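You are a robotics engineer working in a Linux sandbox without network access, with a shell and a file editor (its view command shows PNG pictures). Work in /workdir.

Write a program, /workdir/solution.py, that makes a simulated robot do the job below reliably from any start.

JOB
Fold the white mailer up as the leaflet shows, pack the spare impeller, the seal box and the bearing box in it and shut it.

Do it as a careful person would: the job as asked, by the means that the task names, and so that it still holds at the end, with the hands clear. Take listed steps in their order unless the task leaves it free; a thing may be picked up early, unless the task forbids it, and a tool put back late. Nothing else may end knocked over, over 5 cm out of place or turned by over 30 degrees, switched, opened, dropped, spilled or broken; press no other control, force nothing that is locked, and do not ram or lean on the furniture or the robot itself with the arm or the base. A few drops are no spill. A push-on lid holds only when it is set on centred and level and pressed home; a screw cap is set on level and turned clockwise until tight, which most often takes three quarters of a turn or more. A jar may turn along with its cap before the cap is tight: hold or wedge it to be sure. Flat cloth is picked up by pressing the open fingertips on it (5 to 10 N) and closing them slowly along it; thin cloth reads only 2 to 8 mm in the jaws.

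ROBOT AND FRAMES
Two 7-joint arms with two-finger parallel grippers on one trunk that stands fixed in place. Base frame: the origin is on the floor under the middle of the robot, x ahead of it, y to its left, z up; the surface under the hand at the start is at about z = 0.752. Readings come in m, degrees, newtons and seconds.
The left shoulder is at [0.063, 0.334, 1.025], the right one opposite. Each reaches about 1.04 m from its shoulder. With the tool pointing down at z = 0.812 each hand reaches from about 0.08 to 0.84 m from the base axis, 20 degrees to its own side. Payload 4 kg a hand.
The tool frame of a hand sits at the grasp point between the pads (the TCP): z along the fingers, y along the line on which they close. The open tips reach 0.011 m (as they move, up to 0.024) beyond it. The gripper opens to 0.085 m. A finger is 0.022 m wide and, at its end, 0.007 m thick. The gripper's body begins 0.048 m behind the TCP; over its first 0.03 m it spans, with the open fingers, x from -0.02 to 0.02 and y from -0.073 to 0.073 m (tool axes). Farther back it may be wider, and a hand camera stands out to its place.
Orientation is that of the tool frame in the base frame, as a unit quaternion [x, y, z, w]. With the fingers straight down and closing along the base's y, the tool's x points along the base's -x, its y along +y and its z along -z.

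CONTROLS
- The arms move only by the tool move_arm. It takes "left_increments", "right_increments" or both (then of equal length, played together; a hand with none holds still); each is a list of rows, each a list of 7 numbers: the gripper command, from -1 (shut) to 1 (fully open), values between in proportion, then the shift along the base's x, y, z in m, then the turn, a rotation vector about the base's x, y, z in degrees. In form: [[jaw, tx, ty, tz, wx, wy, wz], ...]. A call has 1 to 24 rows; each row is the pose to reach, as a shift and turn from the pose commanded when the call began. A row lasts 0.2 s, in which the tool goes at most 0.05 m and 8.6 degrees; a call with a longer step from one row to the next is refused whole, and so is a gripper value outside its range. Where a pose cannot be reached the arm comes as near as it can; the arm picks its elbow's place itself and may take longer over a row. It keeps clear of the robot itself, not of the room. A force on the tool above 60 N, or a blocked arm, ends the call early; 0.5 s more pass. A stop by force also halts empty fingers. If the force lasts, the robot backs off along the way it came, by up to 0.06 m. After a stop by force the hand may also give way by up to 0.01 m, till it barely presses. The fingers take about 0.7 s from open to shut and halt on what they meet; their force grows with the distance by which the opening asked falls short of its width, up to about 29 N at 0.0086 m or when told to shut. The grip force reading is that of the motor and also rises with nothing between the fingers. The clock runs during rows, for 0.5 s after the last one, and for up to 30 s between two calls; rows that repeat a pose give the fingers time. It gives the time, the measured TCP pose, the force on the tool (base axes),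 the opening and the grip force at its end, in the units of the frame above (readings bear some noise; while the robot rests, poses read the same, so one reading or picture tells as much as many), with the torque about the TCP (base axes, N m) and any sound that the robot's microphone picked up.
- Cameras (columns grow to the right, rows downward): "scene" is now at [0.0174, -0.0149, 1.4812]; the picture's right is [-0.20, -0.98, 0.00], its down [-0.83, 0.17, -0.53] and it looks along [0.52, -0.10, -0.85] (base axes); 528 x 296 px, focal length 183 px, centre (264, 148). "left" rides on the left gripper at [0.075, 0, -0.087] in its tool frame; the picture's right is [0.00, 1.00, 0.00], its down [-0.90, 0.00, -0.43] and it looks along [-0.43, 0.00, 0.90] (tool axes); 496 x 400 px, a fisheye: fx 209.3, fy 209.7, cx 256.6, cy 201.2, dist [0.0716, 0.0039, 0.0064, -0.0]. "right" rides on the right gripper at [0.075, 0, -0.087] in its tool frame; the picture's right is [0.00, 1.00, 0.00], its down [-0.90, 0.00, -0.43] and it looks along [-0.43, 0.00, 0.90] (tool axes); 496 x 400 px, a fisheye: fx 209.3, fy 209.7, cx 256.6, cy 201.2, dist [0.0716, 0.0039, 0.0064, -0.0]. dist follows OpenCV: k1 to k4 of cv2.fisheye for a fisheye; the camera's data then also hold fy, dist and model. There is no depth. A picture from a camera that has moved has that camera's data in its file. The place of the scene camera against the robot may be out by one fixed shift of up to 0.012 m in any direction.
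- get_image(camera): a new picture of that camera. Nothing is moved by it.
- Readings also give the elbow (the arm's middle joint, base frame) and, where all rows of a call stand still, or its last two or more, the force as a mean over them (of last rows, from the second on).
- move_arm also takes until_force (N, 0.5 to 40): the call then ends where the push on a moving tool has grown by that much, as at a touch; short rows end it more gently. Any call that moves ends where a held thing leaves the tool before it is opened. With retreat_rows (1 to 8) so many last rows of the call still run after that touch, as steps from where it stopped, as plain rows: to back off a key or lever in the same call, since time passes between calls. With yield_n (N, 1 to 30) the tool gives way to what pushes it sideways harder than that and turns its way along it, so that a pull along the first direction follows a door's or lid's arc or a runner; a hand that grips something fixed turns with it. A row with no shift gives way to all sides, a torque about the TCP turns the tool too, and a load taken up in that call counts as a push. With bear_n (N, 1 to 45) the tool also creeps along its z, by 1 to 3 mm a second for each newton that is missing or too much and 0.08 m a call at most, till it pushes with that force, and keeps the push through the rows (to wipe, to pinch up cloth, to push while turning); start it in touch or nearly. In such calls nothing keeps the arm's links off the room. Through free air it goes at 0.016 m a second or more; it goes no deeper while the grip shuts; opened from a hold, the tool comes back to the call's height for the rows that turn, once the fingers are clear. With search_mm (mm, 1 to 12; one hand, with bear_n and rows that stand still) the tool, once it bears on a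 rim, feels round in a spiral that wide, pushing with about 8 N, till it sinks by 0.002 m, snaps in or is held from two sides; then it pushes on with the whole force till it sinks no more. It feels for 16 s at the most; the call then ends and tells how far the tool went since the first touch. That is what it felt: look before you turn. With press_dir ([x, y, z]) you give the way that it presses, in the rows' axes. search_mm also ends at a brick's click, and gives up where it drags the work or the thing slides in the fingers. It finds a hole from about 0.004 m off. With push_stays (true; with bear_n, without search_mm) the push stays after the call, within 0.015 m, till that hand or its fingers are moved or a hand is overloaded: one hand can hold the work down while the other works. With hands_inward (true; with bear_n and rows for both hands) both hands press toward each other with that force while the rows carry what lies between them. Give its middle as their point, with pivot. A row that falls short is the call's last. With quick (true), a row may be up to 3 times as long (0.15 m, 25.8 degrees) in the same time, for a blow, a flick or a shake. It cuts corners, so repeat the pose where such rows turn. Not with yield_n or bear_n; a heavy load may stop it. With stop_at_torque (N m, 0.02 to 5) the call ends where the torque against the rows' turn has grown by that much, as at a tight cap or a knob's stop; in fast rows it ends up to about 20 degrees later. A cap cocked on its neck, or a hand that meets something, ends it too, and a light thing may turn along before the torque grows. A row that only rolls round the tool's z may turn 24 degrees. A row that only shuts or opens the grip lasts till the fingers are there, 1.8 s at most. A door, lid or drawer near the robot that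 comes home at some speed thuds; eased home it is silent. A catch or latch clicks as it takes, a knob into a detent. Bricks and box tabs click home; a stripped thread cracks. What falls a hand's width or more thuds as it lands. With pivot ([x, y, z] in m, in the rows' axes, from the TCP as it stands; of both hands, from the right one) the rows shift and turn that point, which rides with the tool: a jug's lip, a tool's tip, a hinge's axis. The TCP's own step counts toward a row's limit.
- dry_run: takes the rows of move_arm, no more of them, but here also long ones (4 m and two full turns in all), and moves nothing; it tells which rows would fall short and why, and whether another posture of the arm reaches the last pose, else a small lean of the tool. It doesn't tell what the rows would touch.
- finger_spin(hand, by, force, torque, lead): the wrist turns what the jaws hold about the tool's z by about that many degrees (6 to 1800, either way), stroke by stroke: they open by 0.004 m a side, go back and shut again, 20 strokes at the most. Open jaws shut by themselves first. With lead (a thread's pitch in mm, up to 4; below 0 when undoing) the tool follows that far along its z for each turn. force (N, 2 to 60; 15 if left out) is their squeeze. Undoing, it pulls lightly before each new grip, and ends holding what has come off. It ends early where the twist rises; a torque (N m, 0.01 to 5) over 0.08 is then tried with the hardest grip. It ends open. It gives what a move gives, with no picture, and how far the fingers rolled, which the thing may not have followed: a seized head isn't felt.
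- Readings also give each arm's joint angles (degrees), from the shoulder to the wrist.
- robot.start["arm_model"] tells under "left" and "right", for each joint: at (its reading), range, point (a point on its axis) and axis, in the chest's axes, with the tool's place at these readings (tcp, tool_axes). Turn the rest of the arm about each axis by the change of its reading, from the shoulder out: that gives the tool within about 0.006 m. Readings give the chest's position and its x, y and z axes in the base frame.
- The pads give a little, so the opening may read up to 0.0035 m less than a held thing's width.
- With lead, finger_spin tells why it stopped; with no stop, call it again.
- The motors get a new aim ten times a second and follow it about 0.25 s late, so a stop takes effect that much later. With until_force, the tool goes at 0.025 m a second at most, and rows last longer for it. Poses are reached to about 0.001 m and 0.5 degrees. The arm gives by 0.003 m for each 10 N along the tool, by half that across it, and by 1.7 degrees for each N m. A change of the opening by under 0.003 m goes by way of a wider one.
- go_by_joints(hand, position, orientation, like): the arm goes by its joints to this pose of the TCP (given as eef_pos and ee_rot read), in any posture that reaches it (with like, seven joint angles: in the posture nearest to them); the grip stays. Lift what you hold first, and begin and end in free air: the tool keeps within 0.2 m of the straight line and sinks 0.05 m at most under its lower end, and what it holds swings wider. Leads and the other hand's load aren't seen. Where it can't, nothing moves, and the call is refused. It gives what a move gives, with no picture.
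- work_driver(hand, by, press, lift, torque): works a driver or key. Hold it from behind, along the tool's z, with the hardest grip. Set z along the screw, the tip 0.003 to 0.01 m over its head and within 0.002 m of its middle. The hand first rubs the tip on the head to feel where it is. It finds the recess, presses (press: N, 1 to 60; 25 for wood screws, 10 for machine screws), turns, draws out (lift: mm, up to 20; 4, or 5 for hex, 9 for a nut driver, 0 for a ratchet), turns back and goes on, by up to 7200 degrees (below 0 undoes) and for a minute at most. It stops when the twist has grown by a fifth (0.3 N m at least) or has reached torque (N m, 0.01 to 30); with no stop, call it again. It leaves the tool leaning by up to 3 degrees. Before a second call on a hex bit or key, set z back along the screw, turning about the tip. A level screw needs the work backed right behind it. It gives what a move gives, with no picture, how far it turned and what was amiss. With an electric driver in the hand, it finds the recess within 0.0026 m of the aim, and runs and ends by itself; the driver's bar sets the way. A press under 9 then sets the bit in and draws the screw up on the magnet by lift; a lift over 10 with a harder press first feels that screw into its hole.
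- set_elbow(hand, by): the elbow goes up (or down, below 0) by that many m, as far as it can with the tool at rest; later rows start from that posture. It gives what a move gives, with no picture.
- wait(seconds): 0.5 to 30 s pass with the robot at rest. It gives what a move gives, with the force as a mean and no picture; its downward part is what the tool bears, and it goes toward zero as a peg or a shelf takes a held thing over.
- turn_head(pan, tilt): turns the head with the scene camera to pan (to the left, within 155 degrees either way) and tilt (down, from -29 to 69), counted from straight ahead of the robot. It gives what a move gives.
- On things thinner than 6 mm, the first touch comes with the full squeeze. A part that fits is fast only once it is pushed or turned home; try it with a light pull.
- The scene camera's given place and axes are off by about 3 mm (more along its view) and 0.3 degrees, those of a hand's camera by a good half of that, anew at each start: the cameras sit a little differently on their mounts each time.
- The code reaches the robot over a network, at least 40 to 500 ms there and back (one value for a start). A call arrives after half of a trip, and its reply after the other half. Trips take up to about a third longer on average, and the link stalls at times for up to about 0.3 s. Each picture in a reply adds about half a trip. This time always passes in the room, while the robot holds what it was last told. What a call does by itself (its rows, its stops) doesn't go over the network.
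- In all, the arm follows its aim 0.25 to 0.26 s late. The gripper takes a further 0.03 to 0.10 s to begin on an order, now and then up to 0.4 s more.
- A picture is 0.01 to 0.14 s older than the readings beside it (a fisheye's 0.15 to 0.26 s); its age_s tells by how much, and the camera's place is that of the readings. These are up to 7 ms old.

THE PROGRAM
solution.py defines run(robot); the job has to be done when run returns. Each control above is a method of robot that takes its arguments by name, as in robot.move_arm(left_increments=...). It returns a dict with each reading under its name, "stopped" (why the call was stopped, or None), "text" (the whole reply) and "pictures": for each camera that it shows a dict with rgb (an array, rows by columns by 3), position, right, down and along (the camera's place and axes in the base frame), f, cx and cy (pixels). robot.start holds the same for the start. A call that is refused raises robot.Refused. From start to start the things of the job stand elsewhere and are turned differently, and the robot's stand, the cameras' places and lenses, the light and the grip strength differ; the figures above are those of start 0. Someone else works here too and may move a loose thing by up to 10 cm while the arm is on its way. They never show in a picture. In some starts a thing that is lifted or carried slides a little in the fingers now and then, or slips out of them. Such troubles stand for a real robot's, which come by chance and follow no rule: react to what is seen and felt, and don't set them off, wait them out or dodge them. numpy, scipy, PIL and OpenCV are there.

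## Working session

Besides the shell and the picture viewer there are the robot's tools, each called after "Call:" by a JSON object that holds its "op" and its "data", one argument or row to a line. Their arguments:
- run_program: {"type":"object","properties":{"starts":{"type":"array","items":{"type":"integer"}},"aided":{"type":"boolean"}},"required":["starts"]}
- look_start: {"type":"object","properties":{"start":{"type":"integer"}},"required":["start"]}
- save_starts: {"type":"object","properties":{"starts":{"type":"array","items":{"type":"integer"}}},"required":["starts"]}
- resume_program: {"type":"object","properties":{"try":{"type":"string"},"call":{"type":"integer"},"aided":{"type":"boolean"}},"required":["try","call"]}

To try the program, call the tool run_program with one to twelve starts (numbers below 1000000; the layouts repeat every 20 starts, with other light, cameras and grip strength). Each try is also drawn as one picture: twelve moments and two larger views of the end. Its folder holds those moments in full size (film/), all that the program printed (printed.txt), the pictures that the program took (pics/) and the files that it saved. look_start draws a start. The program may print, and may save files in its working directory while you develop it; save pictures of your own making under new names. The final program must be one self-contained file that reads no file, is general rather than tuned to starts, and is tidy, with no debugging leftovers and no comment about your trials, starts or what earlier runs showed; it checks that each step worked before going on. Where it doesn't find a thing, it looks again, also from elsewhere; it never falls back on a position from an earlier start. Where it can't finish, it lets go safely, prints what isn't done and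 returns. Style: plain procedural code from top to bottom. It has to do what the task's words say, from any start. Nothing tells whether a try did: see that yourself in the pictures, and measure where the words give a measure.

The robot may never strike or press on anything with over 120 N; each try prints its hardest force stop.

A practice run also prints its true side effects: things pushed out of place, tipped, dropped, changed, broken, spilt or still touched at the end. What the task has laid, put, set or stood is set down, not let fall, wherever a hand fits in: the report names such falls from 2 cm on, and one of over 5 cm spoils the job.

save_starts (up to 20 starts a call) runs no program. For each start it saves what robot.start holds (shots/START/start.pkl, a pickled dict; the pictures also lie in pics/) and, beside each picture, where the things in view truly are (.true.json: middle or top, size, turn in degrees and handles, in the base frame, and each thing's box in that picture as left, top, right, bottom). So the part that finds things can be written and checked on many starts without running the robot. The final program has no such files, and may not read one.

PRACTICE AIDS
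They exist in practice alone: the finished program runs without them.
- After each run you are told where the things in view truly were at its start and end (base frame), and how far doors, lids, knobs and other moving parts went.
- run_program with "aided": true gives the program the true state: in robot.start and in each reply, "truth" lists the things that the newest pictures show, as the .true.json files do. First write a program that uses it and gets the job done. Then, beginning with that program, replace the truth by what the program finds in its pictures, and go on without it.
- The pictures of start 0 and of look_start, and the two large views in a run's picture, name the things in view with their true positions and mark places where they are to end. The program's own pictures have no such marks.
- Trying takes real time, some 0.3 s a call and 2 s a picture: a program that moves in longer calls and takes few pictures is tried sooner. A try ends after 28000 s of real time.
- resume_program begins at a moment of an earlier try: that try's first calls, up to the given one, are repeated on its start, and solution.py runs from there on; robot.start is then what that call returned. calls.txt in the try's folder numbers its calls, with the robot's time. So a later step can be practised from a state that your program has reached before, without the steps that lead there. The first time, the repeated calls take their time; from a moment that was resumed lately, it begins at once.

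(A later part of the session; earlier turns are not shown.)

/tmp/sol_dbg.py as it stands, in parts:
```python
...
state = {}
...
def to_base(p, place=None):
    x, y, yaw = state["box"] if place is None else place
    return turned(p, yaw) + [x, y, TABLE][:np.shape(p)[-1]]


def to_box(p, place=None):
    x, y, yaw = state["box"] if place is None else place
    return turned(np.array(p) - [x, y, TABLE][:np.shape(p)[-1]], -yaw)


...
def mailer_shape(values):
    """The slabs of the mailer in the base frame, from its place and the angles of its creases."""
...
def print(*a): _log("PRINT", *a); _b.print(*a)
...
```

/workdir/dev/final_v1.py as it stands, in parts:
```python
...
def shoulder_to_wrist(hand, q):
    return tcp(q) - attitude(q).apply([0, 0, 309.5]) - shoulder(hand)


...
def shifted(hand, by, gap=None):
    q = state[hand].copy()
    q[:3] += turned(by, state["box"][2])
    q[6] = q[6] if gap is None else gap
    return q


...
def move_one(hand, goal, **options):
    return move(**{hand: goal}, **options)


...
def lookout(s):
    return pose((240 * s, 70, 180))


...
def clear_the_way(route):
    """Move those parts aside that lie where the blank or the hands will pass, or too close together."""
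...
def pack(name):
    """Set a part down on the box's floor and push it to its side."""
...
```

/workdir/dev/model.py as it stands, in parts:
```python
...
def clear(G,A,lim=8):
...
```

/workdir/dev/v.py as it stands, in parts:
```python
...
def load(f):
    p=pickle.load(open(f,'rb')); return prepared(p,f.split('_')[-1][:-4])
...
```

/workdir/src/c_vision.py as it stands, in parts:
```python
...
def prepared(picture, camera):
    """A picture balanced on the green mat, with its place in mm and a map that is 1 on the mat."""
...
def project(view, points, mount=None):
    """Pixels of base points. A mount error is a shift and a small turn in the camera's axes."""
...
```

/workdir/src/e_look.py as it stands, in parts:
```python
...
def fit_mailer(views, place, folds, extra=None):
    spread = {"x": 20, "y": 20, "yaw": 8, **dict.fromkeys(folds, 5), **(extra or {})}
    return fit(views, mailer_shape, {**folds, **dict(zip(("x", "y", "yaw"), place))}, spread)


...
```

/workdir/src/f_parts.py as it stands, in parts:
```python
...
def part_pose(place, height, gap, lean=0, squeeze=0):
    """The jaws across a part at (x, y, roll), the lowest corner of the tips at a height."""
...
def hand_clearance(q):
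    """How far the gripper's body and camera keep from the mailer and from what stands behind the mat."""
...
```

View /tmp/b.png

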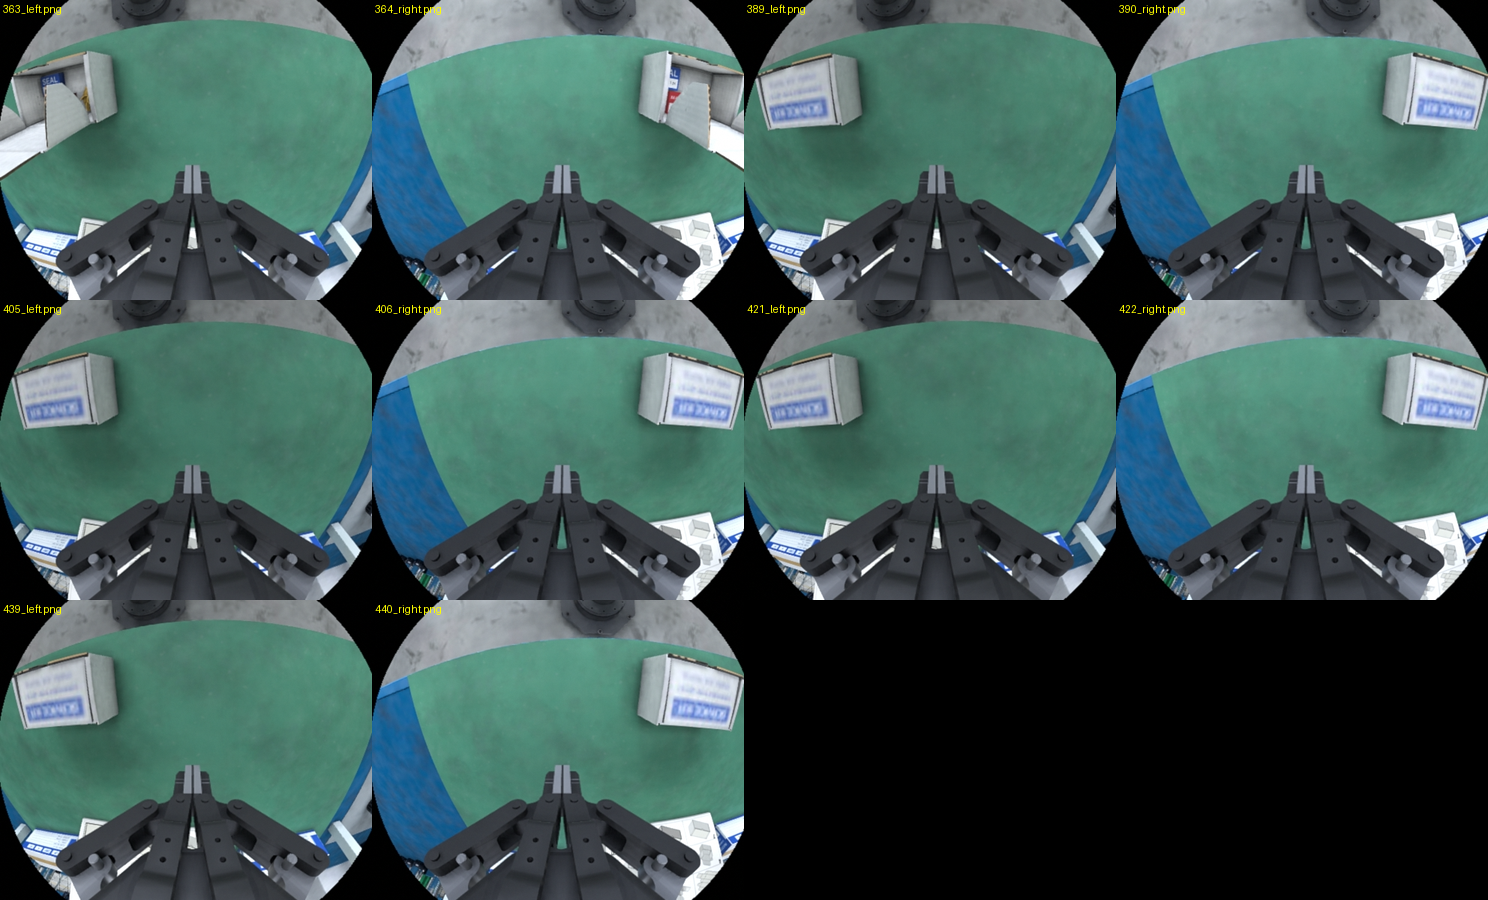

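Call:
{"op": "run_program", "data": {
  "starts": [115,117],
  "aided": true
}}

```text
start 115: the program ran to its end; ended at 517 s after 295 calls; force stops 0; side effects: none; picture: runs/053_start115/film.png
truly, at the start (base frame, m): white mailer middle [0.465, 0.067, 0.753], turned -59.0 degrees; spare impeller middle [0.418, 0.339, 0.76], turned -18.0 degrees; white mailer inside top [0.468, 0.069, 0.755], turned -59.0 degrees; seal box middle [0.494, -0.325, 0.76], turned 54.0 degrees; bearing box middle [0.435, -0.219, 0.76], turned -146.0 degrees; white mailer left back ear middle [0.481, 0.209, 0.753], turned to 0.0 degrees (shut 90.0, open 0.0); white mailer left lid wing middle [0.558, 0.252, 0.753], turned to 0.0 degrees (shut 90.0, open 0.0); white mailer back wall middle [0.541, 0.113, 0.753], turned to -0.0 degrees (shut 90.0, open 0.0); white mailer left outer wall middle [0.397, 0.179, 0.753], turned to -0.0 degrees (shut 90.0, open 0.0); white mailer left wall top middle [0.376, 0.214, 0.753], turned to 0.0 degrees (shut 90.0, open 0.0); white mailer lid middle [0.616, 0.159, 0.753], turned to -0.0 degrees (shut 90.0, open 0.0); white mailer left inner wall middle [0.355, 0.249, 0.753], turned to 0.0 degrees (shut 90.0, open 0.0); white mailer tuck flap middle [0.687, 0.202, 0.753], turned to -0.0 degrees (shut 90.0, open 0.0); white mailer left front ear middle [0.331, 0.119, 0.753], turned to -0.0 degrees (shut 90.0, open 0.0); white mailer right back ear middle [0.598, 0.016, 0.753], turned to 0.0 degrees (shut 90.0, open 0.0); white mailer front wall middle [0.389, 0.021, 0.753], turned to -0.0 degrees (shut 90.0, open 0.0)
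truly, at the end (base frame, m): white mailer middle [0.437, 0.065, 0.763], turned -83.0 degrees; spare impeller middle [0.449, 0.123, 0.767], turned -48.0 degrees; white mailer inside top [0.441, 0.066, 0.765], turned -83.0 degrees; seal box middle [0.418, 0.025, 0.776], turned 92.0 degrees; bearing box middle [0.459, -0.019, 0.76], turned 1.0 degrees; white mailer tuck flap middle [0.505, 0.095, 0.97], turned to 0.5 degrees (shut 90.0, open 0.0); white mailer left lid wing middle [0.484, 0.193, 0.875], turned to 1.0 degrees (shut 90.0, open 0.0); white mailer lid middle [0.498, 0.085, 0.887], turned to -1.3 degrees (shut 90.0, open 0.0); white mailer left wall top middle [0.426, 0.162, 0.828], turned to 93.0 degrees (shut 90.0, open 0.0); white mailer right lid wing middle [0.489, -0.016, 0.898], turned to 47.9 degrees (shut 90.0, open 0.0); white mailer left back ear middle [0.458, 0.162, 0.791], turned to 89.4 degrees (shut 90.0, open 0.0); white mailer left outer wall middle [0.426, 0.161, 0.791], turned to 89.6 degrees (shut 90.0, open 0.0); white mailer left inner wall middle [0.427, 0.154, 0.792], turned to 86.4 degrees (shut 90.0, open 0.0); white mailer left front ear middle [0.398, 0.154, 0.79], turned to 89.5 degrees (shut 90.0, open 0.0); white mailer back wall middle [0.491, 0.075, 0.8], turned to 85.5 degrees (shut 90.0, open 0.0); white mailer right wall top middle [0.447, -0.016, 0.847], turned to 89.0 degrees (shut 90.0, open 0.0)
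truly, parts that move: white mailer left back ear turns from 90 (shut) to 0 (open) degrees: 0 at the start, -27.1 to 153.8 on the way, 89.4 at the end; white mailer left lid wing turns from 90 (shut) to 0 (open) degrees: 0 at the start, 0 to 1.1 on the way, 1 at the end; white mailer back wall turns from 90 (shut) to 0 (open) degrees: -0 at the start, -0 to 147.5 on the way, 85.5 at the end; white mailer left outer wall turns from 90 (shut) to 0 (open) degrees: -0 at the start, -0.1 to 90.3 on the way, 89.6 at the end; white mailer left wall top turns from 90 (shut) to 0 (open) degrees: 0 at the start, 0 to 95.4 on the way, 93 at the end; white mailer lid turns from 90 (shut) to 0 (open) degrees: -0 at the start, -1.3 to 7.6 on the way, -1.3 at the end; white mailer left inner wall turns from 90 (shut) to 0 (open) degrees: 0 at the start, 0 to 101.5 on the way, 86.4 at the end; white mailer tuck flap turns from 90 (shut) to 0 (open) degrees: -0 at the start, -0 to 1.5 on the way, 0.5 at the end
stopped, because the mailer is not as expected; not done: packing, wings, lid

start 117: the program ran to its end; ended at 677 s after 375 calls; force stops 0; side effects: none; picture: runs/053_start117/film.png
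truly, at the start (base frame, m): white mailer middle [0.559, -0.032, 0.753], turned -120.0 degrees; spare impeller middle [0.512, 0.337, 0.76], turned -50.0 degrees; white mailer inside top [0.563, -0.034, 0.755], turned -120.0 degrees; seal box middle [0.563, -0.266, 0.76], turned -25.0 degrees; bearing box middle [0.612, -0.338, 0.76], turned 88.0 degrees; white mailer left front ear middle [0.539, 0.109, 0.753], turned to -0.0 degrees (shut 90.0, open 0.0); white mailer right inner wall middle [0.455, -0.216, 0.753], turned to 0.0 degrees (shut 90.0, open 0.0); white mailer right wall top middle [0.475, -0.182, 0.753], turned to 0.0 degrees (shut 90.0, open 0.0); white mailer right back ear middle [0.58, -0.174, 0.753], turned to 0.0 degrees (shut 90.0, open 0.0); white mailer left wall top middle [0.644, 0.117, 0.753], turned to 0.0 degrees (shut 90.0, open 0.0); white mailer left outer wall middle [0.624, 0.082, 0.753], turned to -0.0 degrees (shut 90.0, open 0.0); white mailer right lid wing middle [0.658, -0.214, 0.753], turned to 0.0 degrees (shut 90.0, open 0.0); white mailer left inner wall middle [0.664, 0.152, 0.753], turned to 0.0 degrees (shut 90.0, open 0.0); white mailer right outer wall middle [0.495, -0.146, 0.753], turned to -0.0 degrees (shut 90.0, open 0.0); white mailer front wall middle [0.482, 0.011, 0.753], turned to -0.0 degrees (shut 90.0, open 0.0); white mailer left back ear middle [0.691, 0.023, 0.753], turned to 0.0 degrees (shut 90.0, open 0.0)
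truly, at the end (base frame, m): white mailer right wall top middle [0.518, -0.092, 0.829], turned to 89.6 degrees (shut 90.0, open 0.0); white mailer left wall top middle [0.528, 0.088, 0.829], turned to 90.2 degrees (shut 90.0, open 0.0); white mailer right outer wall middle [0.517, -0.095, 0.791], turned to 89.6 degrees (shut 90.0, open 0.0); white mailer left outer wall middle [0.528, 0.092, 0.791], turned to 89.6 degrees (shut 90.0, open 0.0); white mailer right lid wing middle [0.521, -0.084, 0.799], turned to 90.4 degrees (shut 90.0, open 0.0); white mailer right inner wall middle [0.518, -0.088, 0.792], turned to 89.9 degrees (shut 90.0, open 0.0); white mailer left inner wall middle [0.528, 0.084, 0.792], turned to 89.3 degrees (shut 90.0, open 0.0); white mailer left front ear middle [0.499, 0.09, 0.79], turned to 89.5 degrees (shut 90.0, open 0.0); white mailer lid middle [0.523, -0.002, 0.826], turned to 91.6 degrees (shut 90.0, open 0.0); white mailer back wall middle [0.574, -0.005, 0.791], turned to 91.0 degrees (shut 90.0, open 0.0); white mailer tuck flap middle [0.474, 0.001, 0.79], turned to 88.0 degrees (shut 90.0, open 0.0); white mailer front wall middle [0.471, 0.001, 0.791], turned to 88.9 degrees (shut 90.0, open 0.0); leaflet middle [1.008, 0.059, 0.885], turned -94.0 degrees
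truly, parts that move: white mailer left front ear turns from 90 (shut) to 0 (open) degrees: -0 at the start, -27.9 to 155.3 on the way, 89.5 at the end; white mailer right inner wall turns from 90 (shut) to 0 (open) degrees: 0 at the start, 0 to 106.1 on the way, 89.9 at the end; white mailer right wall top turns from 90 (shut) to 0 (open) degrees: 0 at the start, 0 to 92 on the way, 89.6 at the end; white mailer right back ear turns from 90 (shut) to 0 (open) degrees: 0 at the start, -25.6 to 157.4 on the way, 89.5 at the end; white mailer left wall top turns from 90 (shut) to 0 (open) degrees: 0 at the start, 0 to 91.8 on the way, 90.2 at the end; white mailer left outer wall turns from 90 (shut) to 0 (open) degrees: -0 at the start, -0.1 to 90.3 on the way, 89.6 at the end; white mailer right lid wing turns from 90 (shut) to 0 (open) degrees: 0 at the start, 0 to 159.7 on the way, 90.4 at the end; white mailer left inner wall turns from 90 (shut) to 0 (open) degrees: 0 at the start, 0 to 110 on the way, 89.3 at the end
looking again, because the bearing box is not in the middle of the fingers
the mailer is folded, packed and shut
```

```bash
cd /workdir && awk '/== pack\(.bearing/{p=1} p' runs/053_start115/log.txt | cut -c1-230 | head -40; tail -22 runs/053_start115/joints.txt; tail -8 runs/053_start117/log.txt | cut -c1-220
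```

```text
== pack('bearing box',) @270 bw=85 fw=90 lbe=89 lfe=90 liw=86 llw=1 low=90 lwt=94 lid=1 rbe=89 tf=1 rfe=90 riw=86 rwt=94 rlw=1 row=90
#271 480s approach:775  R(269,161,130)F(1,1,-1)g76.4
#272 0s sight_part:760 get_image
   PART bearing box moved 1 err(0.3,-0.8,0.2)
#273 485s pick:784  R(267,159,58)F(-0,1,1)g76.4
#274 0s sight_part:760 get_image
   PART bearing box moved 0 err(-0.1,-0.5,0.9)
#275 486s pick:794  R(268,158,30)F(0,-1,1)g60.5
#276 488s pick:795  R(267,159,5)F(-0,-0,-0)g60.5
#277 490s pick:798  R(268,159,5)F(1,0,-0)g44.0 | bea=(266,161,8)y-58
#278 0s sight_part:760 get_image
   PART bearing box moved 1 err(-0.6,-0.9,1.0)
#279 492s pick:801  R(267,158,15)F(0,1,-1)g44.0 | bea=(265,160,18)y-58
#280 492s pick:803  R(267,157,26)F(-0,-1,0)g44.0 | bea=(266,159,29)y-58
#281 497s pack:947  R(227,24,25)F(-1,0,0)g44.0 | bw=87 bea=(227,22,28)y89 sea=(44,-61,11)y161 imp=(-38,6,11)y21 mai=(2,-26,1)y-17
#282 501s pack:949  R(20,26,33)F(1,-0,0)g44.0 | bea=(20,24,36)y89 lwt=93 rlw=91 sea=(-90,-21,11)y173 imp=(-184,25,11)y32 mai=(-129,5,1)y-5
#283 503s set_down:815  R(19,27,7)F(3,-1,3)g44.0 | bea=(20,25,10)y90 rbe=90 riw=89 rlw=48 rwt=91 sea=(-95,-19,11)y173 imp=(-189,27,11)y32 mai=(-135,6,1)y-5
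#284 504s set_down:817  R(21,26,8)F(2,0,1)g52.2 | bea=(20,25,8)y90 rwt=90 sea=(-96,-20,11)y172 imp=(-190,27,11)y31 mai=(-136,6,1)y-6
#285 506s pack:952  R(19,25,34)F(-1,0,-1)g52.2 | rbe=89 riw=90 rlw=45 rwt=89 sea=(-96,-19,11)y172 imp=(-189,28,11)y31 tf=2
#286 508s pack:960  R(240,71,177)F(1,-0,1) | bw=86 lid=-1 rlw=48 sea=(-25,-15,24)y-179t6 imp=(-122,17,15)y41t6 tf=1 mai=(-64,4,11)y6t6
#287 509s look:678  L(-240,71,179)F(-0,0,-0) R(240,71,177)F(1,-1,-0)
#288 510s look:680 J L(-240,70,180)F(-1,0,1)
#289 511s look:680 J R(240,70,180)F(-0,1,0)
#290 0s look:681 get_image
#291 0s look:681 get_image
#292 0s locate:664 get_image
   FIT (430.7,74.2,-81.4) err(-6.3,9.2,1.6) 235 0.43 rinner=96 louter=89 ltop=84 linner=96 | all 18 102
PRINT stopped, because the mailer is not as expected; not done: packing, wings, lid
== withdraw() @292 bw=86 fw=90 lbe=89 lfe=90 liw=86 llw=1 low=90 lwt=93 lid=-1 rbe=89 tf=1 rfe=90 riw=90 rwt=89 rlw=48 row=90
#293 514s withdraw:1308 wait
#294 515s withdraw:1324  R(240,71,269)F(0,-1,0)
#295 517s withdraw:1324  L(-241,70,270)F(0,0,0)
== END bw=86 fw=90 lbe=89 lfe=90 liw=86 llw=1 low=90 lwt=93 lid=-1 rbe=89 tf=1 rfe=90 riw=90 rwt=89 rlw=48 row=90
265 look:680 (-19,32,-47,92,25,67,146) (-18,32,-47,91,25,68,147)
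268 look_inside:869 (19,29,-23,102,14,52,41) (-18,32,-47,91,25,68,147)
270 tidy_inside:913 (-19,32,-47,92,25,67,146) (-18,32,-47,91,25,68,147)
271 approach:775 (-19,32,-47,92,25,67,146) (-15,46,-42,78,31,68,151)
273 pick:784 (-19,32,-47,92,25,67,146) (11,58,-1,58,8,83,20)
275 pick:794 (-19,32,-47,92,25,67,146) (11,60,-1,58,8,81,20)
276 pick:795 (-19,32,-47,92,25,67,146) (11,62,-1,59,8,78,19)
277 pick:798 (-19,32,-47,92,25,67,146) (11,62,-1,58,8,79,19)
279 pick:801 (-19,32,-47,92,25,67,146) (11,61,-1,58,8,80,19)
280 pick:803 (-19,32,-47,92,25,67,146) (11,60,-1,58,8,81,20)
281 pack:947 (-19,32,-47,92,25,67,146) (14,31,-8,132,99,10,63)
282 pack:949 (-19,32,-47,92,25,67,146) (31,40,-23,110,61,33,81)
283 set_down:815 (-19,32,-47,92,25,67,146) (33,42,-20,111,65,30,76)
284 set_down:817 (-19,32,-47,92,25,67,146) (33,42,-20,111,65,30,76)
285 pack:952 (-19,32,-47,92,25,67,146) (32,40,-23,110,61,34,80)
286 pack:960 (-19,32,-47,92,25,67,146) (-20,34,-50,91,27,68,145)
287 look:678 (-19,32,-47,92,25,67,146) (-20,34,-50,91,28,68,145)
288 look:680 (-19,32,-47,92,25,67,146) (-20,34,-50,91,28,68,145)
289 look:680 (-19,32,-47,92,25,67,146) (-18,32,-47,91,25,68,147)
293 withdraw:1308 (-19,32,-47,92,25,67,146) (-18,32,-47,91,25,68,147)
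294 withdraw:1324 (-19,32,-47,92,25,67,146) (-19,28,-49,80,21,82,151)
295 withdraw:1324 (-20,27,-50,81,21,81,150) (-19,28,-49,80,21,82,151)
#371 0s look:681 get_image
   FIT (522.7,-1.9,-93.6) err(-0.3,0.1,-0.6) 710 0.88 rwing=87 lwing=87 lid=82 tuck=87 | all 624 585 405 407 512 532 535
#372 674s lid_is_level:686  L(-210,60,80)F(-1,-0,-0) R(210,60,81)F(1,-0,0)
#373 0s lid_is_level:687 get_image
#374 0s lid_is_level:687 get_image
#375 677s lid_is_level:688  L(-240,70,181)F(-0,-0,-0) R(241,70,180)F(1,1,-0)
PRINT the mailer is folded, packed and shut
== END fw=89 lbe=90 lfe=90 liw=89 low=90 lwt=90 rbe=90 riw=90 rlw=90 row=90 rwt=90 rfe=90 bw=91 lid=92 tf=88 llw=91
```

```bash
cd /workdir && grep -h "FIT.*lid=" runs/04[79]_*/log.txt runs/05*/log.txt | cut -c1-200; cat runs/052_start117/pics/389_left.json | head -c 900; ls dev
```

```text
   FIT (447.1,2.9,-92.5) err(0.1,-1.1,0.5) 855 0.91 rwing=90 lwing=90 lid=81 tuck=85 | all 777 656 359 409 487 479 508
   FIT (434.3,-0.0,-89.5) err(0.3,-0.0,0.5) 788 0.89 rwing=90 lwing=90 lid=80 tuck=86 | all 705 599 417 417 525 532 529
   FIT (442.0,-3.0,-87.6) err(1.0,-1.0,0.4) 745 0.87 rwing=90 lwing=93 lid=81 tuck=86 | all 648 577 375 408 456 458 482
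   FIT (449.0,-0.8,-92.5) err(0.0,0.2,-0.5) 840 0.88 rwing=87 lwing=87 lid=81 tuck=86 | all 742 626 366 405 558 563 566
   FIT (438.8,0.7,-89.6) err(-0.2,-0.3,0.4) 788 0.93 rwing=90 lwing=90 lid=82 tuck=86 | all 730 614 364 442 517 512 508
   FIT (475.5,-0.4,-89.8) err(-1.5,-0.4,0.2) 754 0.91 rwing=90 lwing=93 lid=83 tuck=86 | all 688 621 422 428 553 567 558
   FIT (390.5,2.6,-89.1) err(0.5,-0.4,-0.1) 817 0.90 rwing=93 lwing=90 lid=82 tuck=85 | all 732 613 350 410 509 510 515
   FIT (489.2,1.0,-90.5) err(-0.8,-1.0,-0.5) 815 0.90 rwing=90 lwing=90 lid=81 tuck=86 | all 730 591 350 422 496 487 499
   FIT (449.5,2.1,-90.1) err(0.5,0.1,-0.1) 802 0.89 rwing=87 lwing=90 lid=81 tuck=86 | all 710 599 344 397 536 534 539
   FIT (450.3,1.6,-92.3) err(0.3,0.6,0.7) 824 0.92 rwing=87 lwing=87 lid=82 tuck=85 | all 755 653 376 407 544 539 553
   FIT (442.3,1.5,-93.6) err(0.3,0.5,-0.6) 719 0.90 rwing=87 lwing=87 lid=82 tuck=87 | all 645 581 364 414 530 539 541
   FIT (435.3,-10.6,-94.4) err(0.3,-0.6,-0.4) 847 0.91 rwing=90 lwing=87 lid=83 tuck=85 | all 771 667 418 449 532 534 545
   FIT (480.4,0.0,-89.2) err(-1.6,0.0,-0.2) 587 0.86 rwing=90 lwing=87 lid=77 tuck=98 | all 501 504 422 416 456 499 493
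   FIT (483.6,-1.1,-89.7) err(-0.4,-0.1,0.3) 708 0.88 rwing=90 lwing=87 lid=82 tuck=87 | all 620 571 392 413 501 500 503
   FIT (425.8,3.4,-92.5) err(-1.2,0.4,-0.5) 636 0.93 rwing=87 lwing=90 lid=84 tuck=85 | all 592 513 448 460 575 581 586
   FIT (395.9,2.3,-89.2) err(0.9,-0.7,-0.2) 860 0.90 rwing=87 lwing=93 lid=81 tuck=86 | all 771 636 360 406 540 544 543
   FIT (543.4,4.7,-92.0) err(0.4,-0.3,0.0) 808 0.92 rwing=84 lwing=90 lid=82 tuck=86 | all 739 631 342 412 452 453 501
   FIT (441.8,0.7,-89.8) err(-0.2,-0.3,0.2) 838 0.91 rwing=84 lwing=90 lid=81 tuck=86 | all 759 626 368 401 540 555 545
   FIT (539.5,-1.6,-92.2) err(0.5,0.4,-0.2) 797 0.87 rwing=90 lwing=87 lid=81 tuck=85 | all 692 566 348 393 511 507 519
   FIT (445.6,1.7,-95.0) err(-0.4,0.7,-0.0) 813 0.90 rwing=90 lwing=87 lid=81 tuck=85 | all 730 603 340 381 527 531 511
   FIT (440.0,2.4,-90.7) err(-0.0,0.4,0.3) 694 0.86 rwing=87 lwing=87 lid=83 tuck=87 | all 595 553 375 424 541 553 548
   FIT (521.3,-1.3,-90.4) err(-0.7,0.7,-0.4) 674 0.88 rwing=87 lwing=87 lid=83 tuck=86 | all 594 561 450 458 543 532 530
   FIT (396.5,1.7,-87.9) err(1.5,-0.3,0.1) 833 0.88 rwing=87 lwing=90 lid=80 tuck=86 | all 732 617 357 396 531 521 528
   FIT (431.6,-0.5,-90.5) err(-0.4,0.5,0.5) 740 0.86 rwing=90 lwing=87 lid=82 tuck=87 | all 639 591 421 424 478 486 529
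   FIT (531.9,2.2,-93.1) err(0.9,0.2,-0.1) 819 0.88 rwing=87 lwing=87 lid=81 tuck=86 | all 720 622 368 407 520 525 521
   FIT (533.6,-0.4,-95.5) err(-0.4,-0.4,-0.5) 731 0.87 rwing=90 lwing=93 lid=82 tuck=86 | all 637 581 402 404 528 545 540
   FIT (522.7,-1.9,-93.6) err(-0.3,0.1,-0.6) 710 0.88 rwing=87 lwing=87 lid=82 tuck=87 | all 624 585 405 407 512 532 535
{"position": [0.5315, 0.2398, 1.0441], "right": [0.0526, 0.9986, 0.0018], "down": [0.9015, -0.0483, 0.4302], "along": [0.4296, -0.0209, -0.9027], "f": 209.3, "cx": 256.6, "cy": 201.2, "fy": 209.7, "dist": [0.0716, 0.0039, 0.0064, -0.0], "model": "fisheye", "age_s": 0.204}NOTES.md
build.sh
cam.py
chk.py
dbg.py
e1.py
e10.py
e11.py
e12.py
e13.py
e14.py
e14_ok.py
e15.py
e2.py
e3.py
e4.py
e5.py
e6.py
e7.py
e8.py
e9.py
ed.py
final_v1.py
inside.py
lib0.py
lib1.py
model.py
mont.py
reach.py
show.sh
side.py
slides.py
sum.sh
t.py
v.py
```

```bash
cd /workdir; ls runs/053_start117/*.pkl | tail -6; ls runs/053_start115/state_* | tail -3
cat > /tmp/c1.py <<'EOF'
import sys,pickle,numpy as np
sys.path.insert(0,'/workdir/dev'); import final_v1 as S
st=pickle.load(open('/workdir/runs/053_start115/state_270.pk','rb')); S.state.update(st)
print(st['box'],st['mat'])
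start=np.r_[S.to_base((267,159)), st['box'][2]+90-147]
end=np.r_[S.to_base((260,25)), st['box'][2]+90]
for t in np.linspace(0,1,11):
    q=S.part_pose(start+(end-start)*(t**.7,t**.7,t),21.5,44,20,12)
    print(round(t,1),S.to_box(q[:3]).round(),round(q[5]),round(S.hand_clearance(q),1))
EOF
python3 /tmp/c1.py
```

```text
runs/053_start117/069_look_left.pkl
runs/053_start117/070_look_right.pkl
runs/053_start117/071_look_left.pkl
runs/053_start117/072_look_right.pkl
runs/053_start117/073_lidislevel_left.pkl
runs/053_start117/074_lidislevel_right.pkl
runs/053_start115/state_48.pk
runs/053_start115/state_71.pk
runs/053_start115/state_88.pk
[433.44715411   0.61205029 -89.40384241] (np.float64(336.0), np.float64(-632.0), np.float64(692.0))
0.0 [268. 157.  24.] -146 85.4
0.1 [267. 131.  24.] -132 58.1
0.2 [266. 115.  24.] -117 50.7
0.3 [266. 101.  24.] -102 11.6
0.4 [265.  89.  24.] -88 -0.0
0.5 [265.  77.  24.] -73 -2.4
0.6 [264.  66.  24.] -58 12.5
0.7 [263.  56.  24.] -44 39.2
0.8 [262.  46.  24.] -29 37.0
0.9 [261.  36.  24.] -14 47.3
1.0 [260.  27.  24.] 1 65.8
```

```bash
cd /workdir && cat > /tmp/c2.py <<'EOF'
import sys,pickle,glob,json,numpy as np,cv2
from PIL import Image
sys.path.insert(0,'/workdir/dev'); import final_v1 as S
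f=sorted(glob.glob('/workdir/runs/053_start117/*_look_right.pkl'))[-1]
st=pickle.load(open(f,'rb'))['state']; S.state.update(st); print(st['folds'])
def load(n,c):
    p='/workdir/runs/052_start117/pics/%d_%s'%(n,c)
    d=json.load(open(p+'.json')); d['rgb']=np.array(Image.open(p+'.png').convert('RGB')); return S.prepared(d,c)
views=[load(389,'left'),load(390,'right')]
rows=[]
for a,b in ((91, 88), (78, 98), (60, 75), (35, 65), (15, 60), (-7, 56), (0, 0)):
    v,c,s=S.fit_mailer(views,st['box'],{**st['folds'],'lid':a,'tuck':b})
    print(a,b,c,round(s,2),round(c*s),{k:round(v[k],1) for k in ('x','y','yaw','lid','tuck','back','front')})
    if a in (91,0):
        ims=[]
        for w in views:
            im=np.ascontiguousarray(np.clip(w['rgb'],0,255).astype(np.uint8)); im=cv2.resize(im,None,fx=1.6,fy=1.6)
            for slab in S.mailer_shape(v):
                cv2.polylines(im,[np.int32(S.project(w,slab[0,0])*1.6)],True,(255,0,0),1)
            ims.append(im[:400])
        rows.append(np.hstack(ims))
Image.fromarray(np.vstack(rows)).save('/tmp/a.png')
EOF
python3 /tmp/c2.py
```

```text
{'front': np.float64(89.42380557411468), 'back': 91, ('back ear', 1): np.int64(90), ('front ear', 1): np.int64(84), ('back ear', -1): np.int64(93), ('front ear', -1): np.int64(90), ('outer', 1): np.float64(89.97427250693522), ('top', 1): np.float64(84.08055452983159), ('inner', 1): np.float64(96.0), ('outer', -1): np.float64(90.37902008129838), ('top', -1): np.float64(84.03594876679472), ('inner', -1): np.float64(96.0), ('wing', 1): np.int64(87), ('wing', -1): np.int64(87)}
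91 88 595 0.94 561 {'x': np.float64(524.6), 'y': np.float64(0.6), 'yaw': np.float64(-93.5), 'lid': np.float64(90.0), 'tuck': np.float64(88.0), 'back': np.float64(90.6), 'front': np.float64(87.8)}
78 98 620 0.86 534 {'x': np.float64(524.4), 'y': np.float64(0.6), 'yaw': np.float64(-93.5), 'lid': np.float64(76.7), 'tuck': np.float64(97.9), 'back': np.float64(90.9), 'front': np.float64(88.1)}
60 75 492 0.88 432 {'x': np.float64(524.6), 'y': np.float64(0.6), 'yaw': np.float64(-93.6), 'lid': np.float64(61.7), 'tuck': np.float64(76.1), 'back': np.float64(90.8), 'front': np.float64(87.6)}
35 65 500 0.89 446 {'x': np.float64(524.6), 'y': np.float64(0.6), 'yaw': np.float64(-93.7), 'lid': np.float64(36.2), 'tuck': np.float64(65.4), 'back': np.float64(90.9), 'front': np.float64(87.7)}
15 60 645 0.89 575 {'x': np.float64(524.6), 'y': np.float64(0.6), 'yaw': np.float64(-93.6), 'lid': np.float64(13.8), 'tuck': np.float64(59.9), 'back': np.float64(90.9), 'front': np.float64(87.8)}
-7 56 643 0.9 577 {'x': np.float64(524.7), 'y': np.float64(0.6), 'yaw': np.float64(-93.6), 'lid': np.float64(13.5), 'tuck': np.float64(55.9), 'back': np.float64(91.1), 'front': np.float64(87.7)}
0 0 672 0.89 596 {'x': np.float64(524.7), 'y': np.float64(0.6), 'yaw': np.float64(-93.5), 'lid': np.float64(13.7), 'tuck': np.float64(0.1), 'back': np.float64(91.1), 'front': np.float64(87.7)}
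```

View /tmp/a.png

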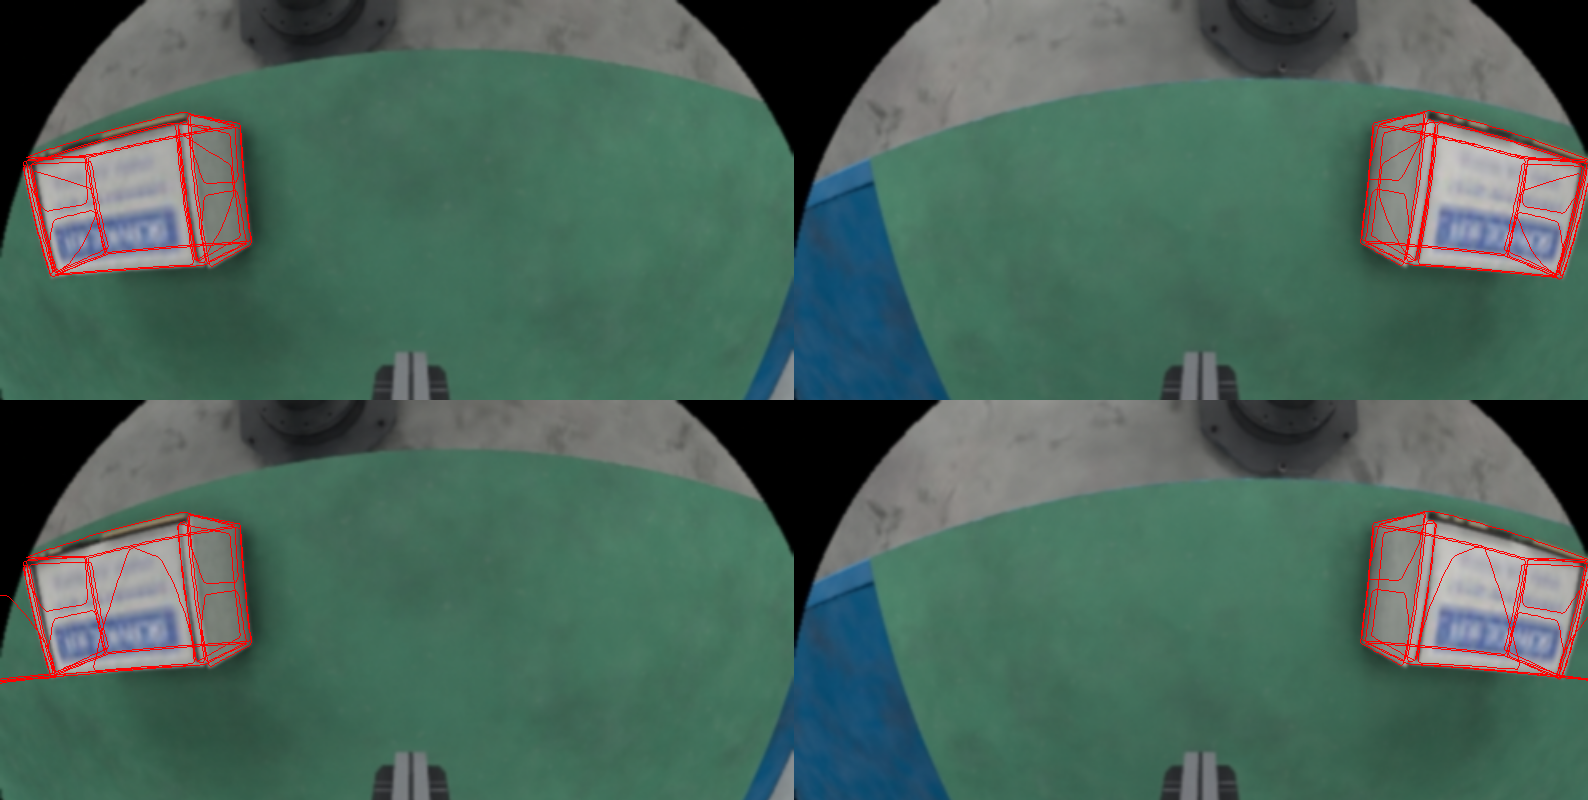

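```bash
cd /workdir && cat > dev/sweep.py <<'EOF'
"""Least clearance of the hand from the mailer in each phase of pack(), over random places."""
import sys,pickle,importlib.util,collections,numpy as np
from multiprocessing import Pool
src=open(sys.argv[1]).read()
S=type(sys)('S'); exec(compile(src,'sol','exec'),S.__dict__)
st0=pickle.load(open('/workdir/runs/053_start115/state_270.pk','rb'))
rec=[]
def where():
    f=sys._getframe(2)
    while f.f_code.co_name in ('move','move_one','move_pair','release'): f=f.f_back
    return '%s:%d'%(f.f_code.co_name,f.f_lineno)
def send(rows,options):
    w=where()
    for r in rows:
        for h,q in r.items():
            rec.append((w,S.hand_clearance(q),np.linalg.norm(S.shoulder_to_wrist(h,q)),q.copy())); S.state[h]=q
S.send=send; S.sight_part=lambda *a:0; S.check_grip=lambda *a:None; S.tips_at=lambda h:S.to_box(S.state[h][:3]); S.press=lambda *a:None
S.release=lambda h,by=(0,0,35):S.move_one(h,S.shifted(h,by))
def one(seed):
    rng=np.random.default_rng(seed); rec.clear()
    S.state.clear(); S.state.update(pickle.loads(pickle.dumps(st0)))
    front=rng.uniform(228,450); x=front+(160 if front<335 else 84)+rng.uniform(-8,8)
    S.state['mat']=(front,-650,650); S.state['box']=np.array([x,rng.uniform(-10,10),-90+rng.uniform(-5,5)])
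    S.state['parts']={}
    S.clear_the_way([S.state['box'].copy()]*2)
    name=list(S.PARTS)[seed%3]
    while True:
        u,v=rng.uniform(float(sys.argv[3]),430)*rng.choice([-1,1]),rng.uniform(-130,300); p=S.to_base((u,v))
        if front+35<p[0]<front+400: break
    S.state['parts']={name:np.r_[p,rng.uniform(0,180)*(name!='spare impeller')]}
    S.state['left'],S.state['right']=S.lookout(-1),S.lookout(1)
    try: S.pack(name); res='ok'
    except S.Trouble as e: res=str(e)
    m={}
    for w,c,r,q in rec: m[w]=min(m.get(w,999),c)
    return seed,name,round(x),round(u),round(v),res,m,len(rec)
if __name__=='__main__':
    R=Pool(8).map(one,range(int(sys.argv[2])))
    print(collections.Counter(r[5] for r in R),'rows',np.mean([r[7] for r in R]))
    for w in sorted({w for r in R for w in r[6]},key=lambda w:int(w.split(':')[1])):
        c=np.array([r[6][w] for r in R if w in r[6]])
        bad=sorted([(round(r[6][w]),)+r[:5] for r in R if r[6].get(w,99)<8])[:3]
        print(w,len(c),'min %.0f'%c.min(),'<3:',(c<3).sum(),'<10:',(c<10).sum(),bad)
EOF
nproc; time OMP_NUM_THREADS=1 python3 dev/sweep.py dev/final_v1.py 300 190
```

```text
2
Counter({'ok': 300}) rows 89.40666666666667
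approach:775 300 min 26 <3: 0 <10: 0 []
pick:784 300 min 5 <3: 0 <10: 3 [(5, 3, 'spare impeller', 403, -213, 76)]
pick:794 300 min 6 <3: 0 <10: 3 [(6, 3, 'spare impeller', 403, -213, 76)]
pick:795 300 min 16 <3: 0 <10: 0 []
pick:798 300 min 17 <3: 0 <10: 0 []
pick:801 300 min 17 <3: 0 <10: 0 []
pick:803 300 min 14 <3: 0 <10: 0 []
set_down:815 300 min -11 <3: 300 <10: 300 [(-11, 2, 'bearing box', 443, 334, -49), (-11, 5, 'bearing box', 496, -203, 46), (-11, 8, 'bearing box', 468, -399, 58)]
set_down:817 300 min -11 <3: 300 <10: 300 [(-11, 2, 'bearing box', 443, 334, -49), (-11, 5, 'bearing box', 496, -203, 46), (-11, 8, 'bearing box', 468, -399, 58)]
park:836 9 min 29 <3: 0 <10: 0 []
park:839 9 min 62 <3: 0 <10: 0 []
pack:947 300 min -14 <3: 18 <10: 25 [(-14, 162, 'spare impeller', 400, 191, -26), (-13, 92, 'bearing box', 439, 191, 144), (-13, 115, 'seal box', 470, -190, 139)]
pack:949 300 min 8 <3: 0 <10: 300 []
pack:952 300 min -6 <3: 300 <10: 300 [(-6, 2, 'bearing box', 443, 334, -49), (-6, 5, 'bearing box', 496, -203, 46), (-6, 8, 'bearing box', 468, -399, 58)]
pack:955 200 min 13 <3: 0 <10: 0 []
pack:956 200 min 1 <3: 200 <10: 200 [(1, 0, 'spare impeller', 450, 385, 131), (1, 1, 'seal box', 433, 265, 226), (1, 3, 'spare impeller', 403, -213, 76)]
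pack:957 200 min -17 <3: 200 <10: 200 [(-17, 0, 'spare impeller', 450, 385, 131), (-17, 3, 'spare impeller', 403, -213, 76), (-17, 6, 'spare impeller', 429, -427, 160)]
pack:958 200 min -14 <3: 200 <10: 200 [(-14, 0, 'spare impeller', 450, 385, 131), (-14, 3, 'spare impeller', 403, -213, 76), (-14, 6, 'spare impeller', 429, -427, 160)]
pack:959 200 min 5 <3: 0 <10: 200 [(5, 0, 'spare impeller', 450, 385, 131), (5, 1, 'seal box', 433, 265, 226), (5, 3, 'spare impeller', 403, -213, 76)]
pack:960 300 min 42 <3: 0 <10: 0 []
real	0m53.383s
user	1m44.883s
sys	0m0.283s
```

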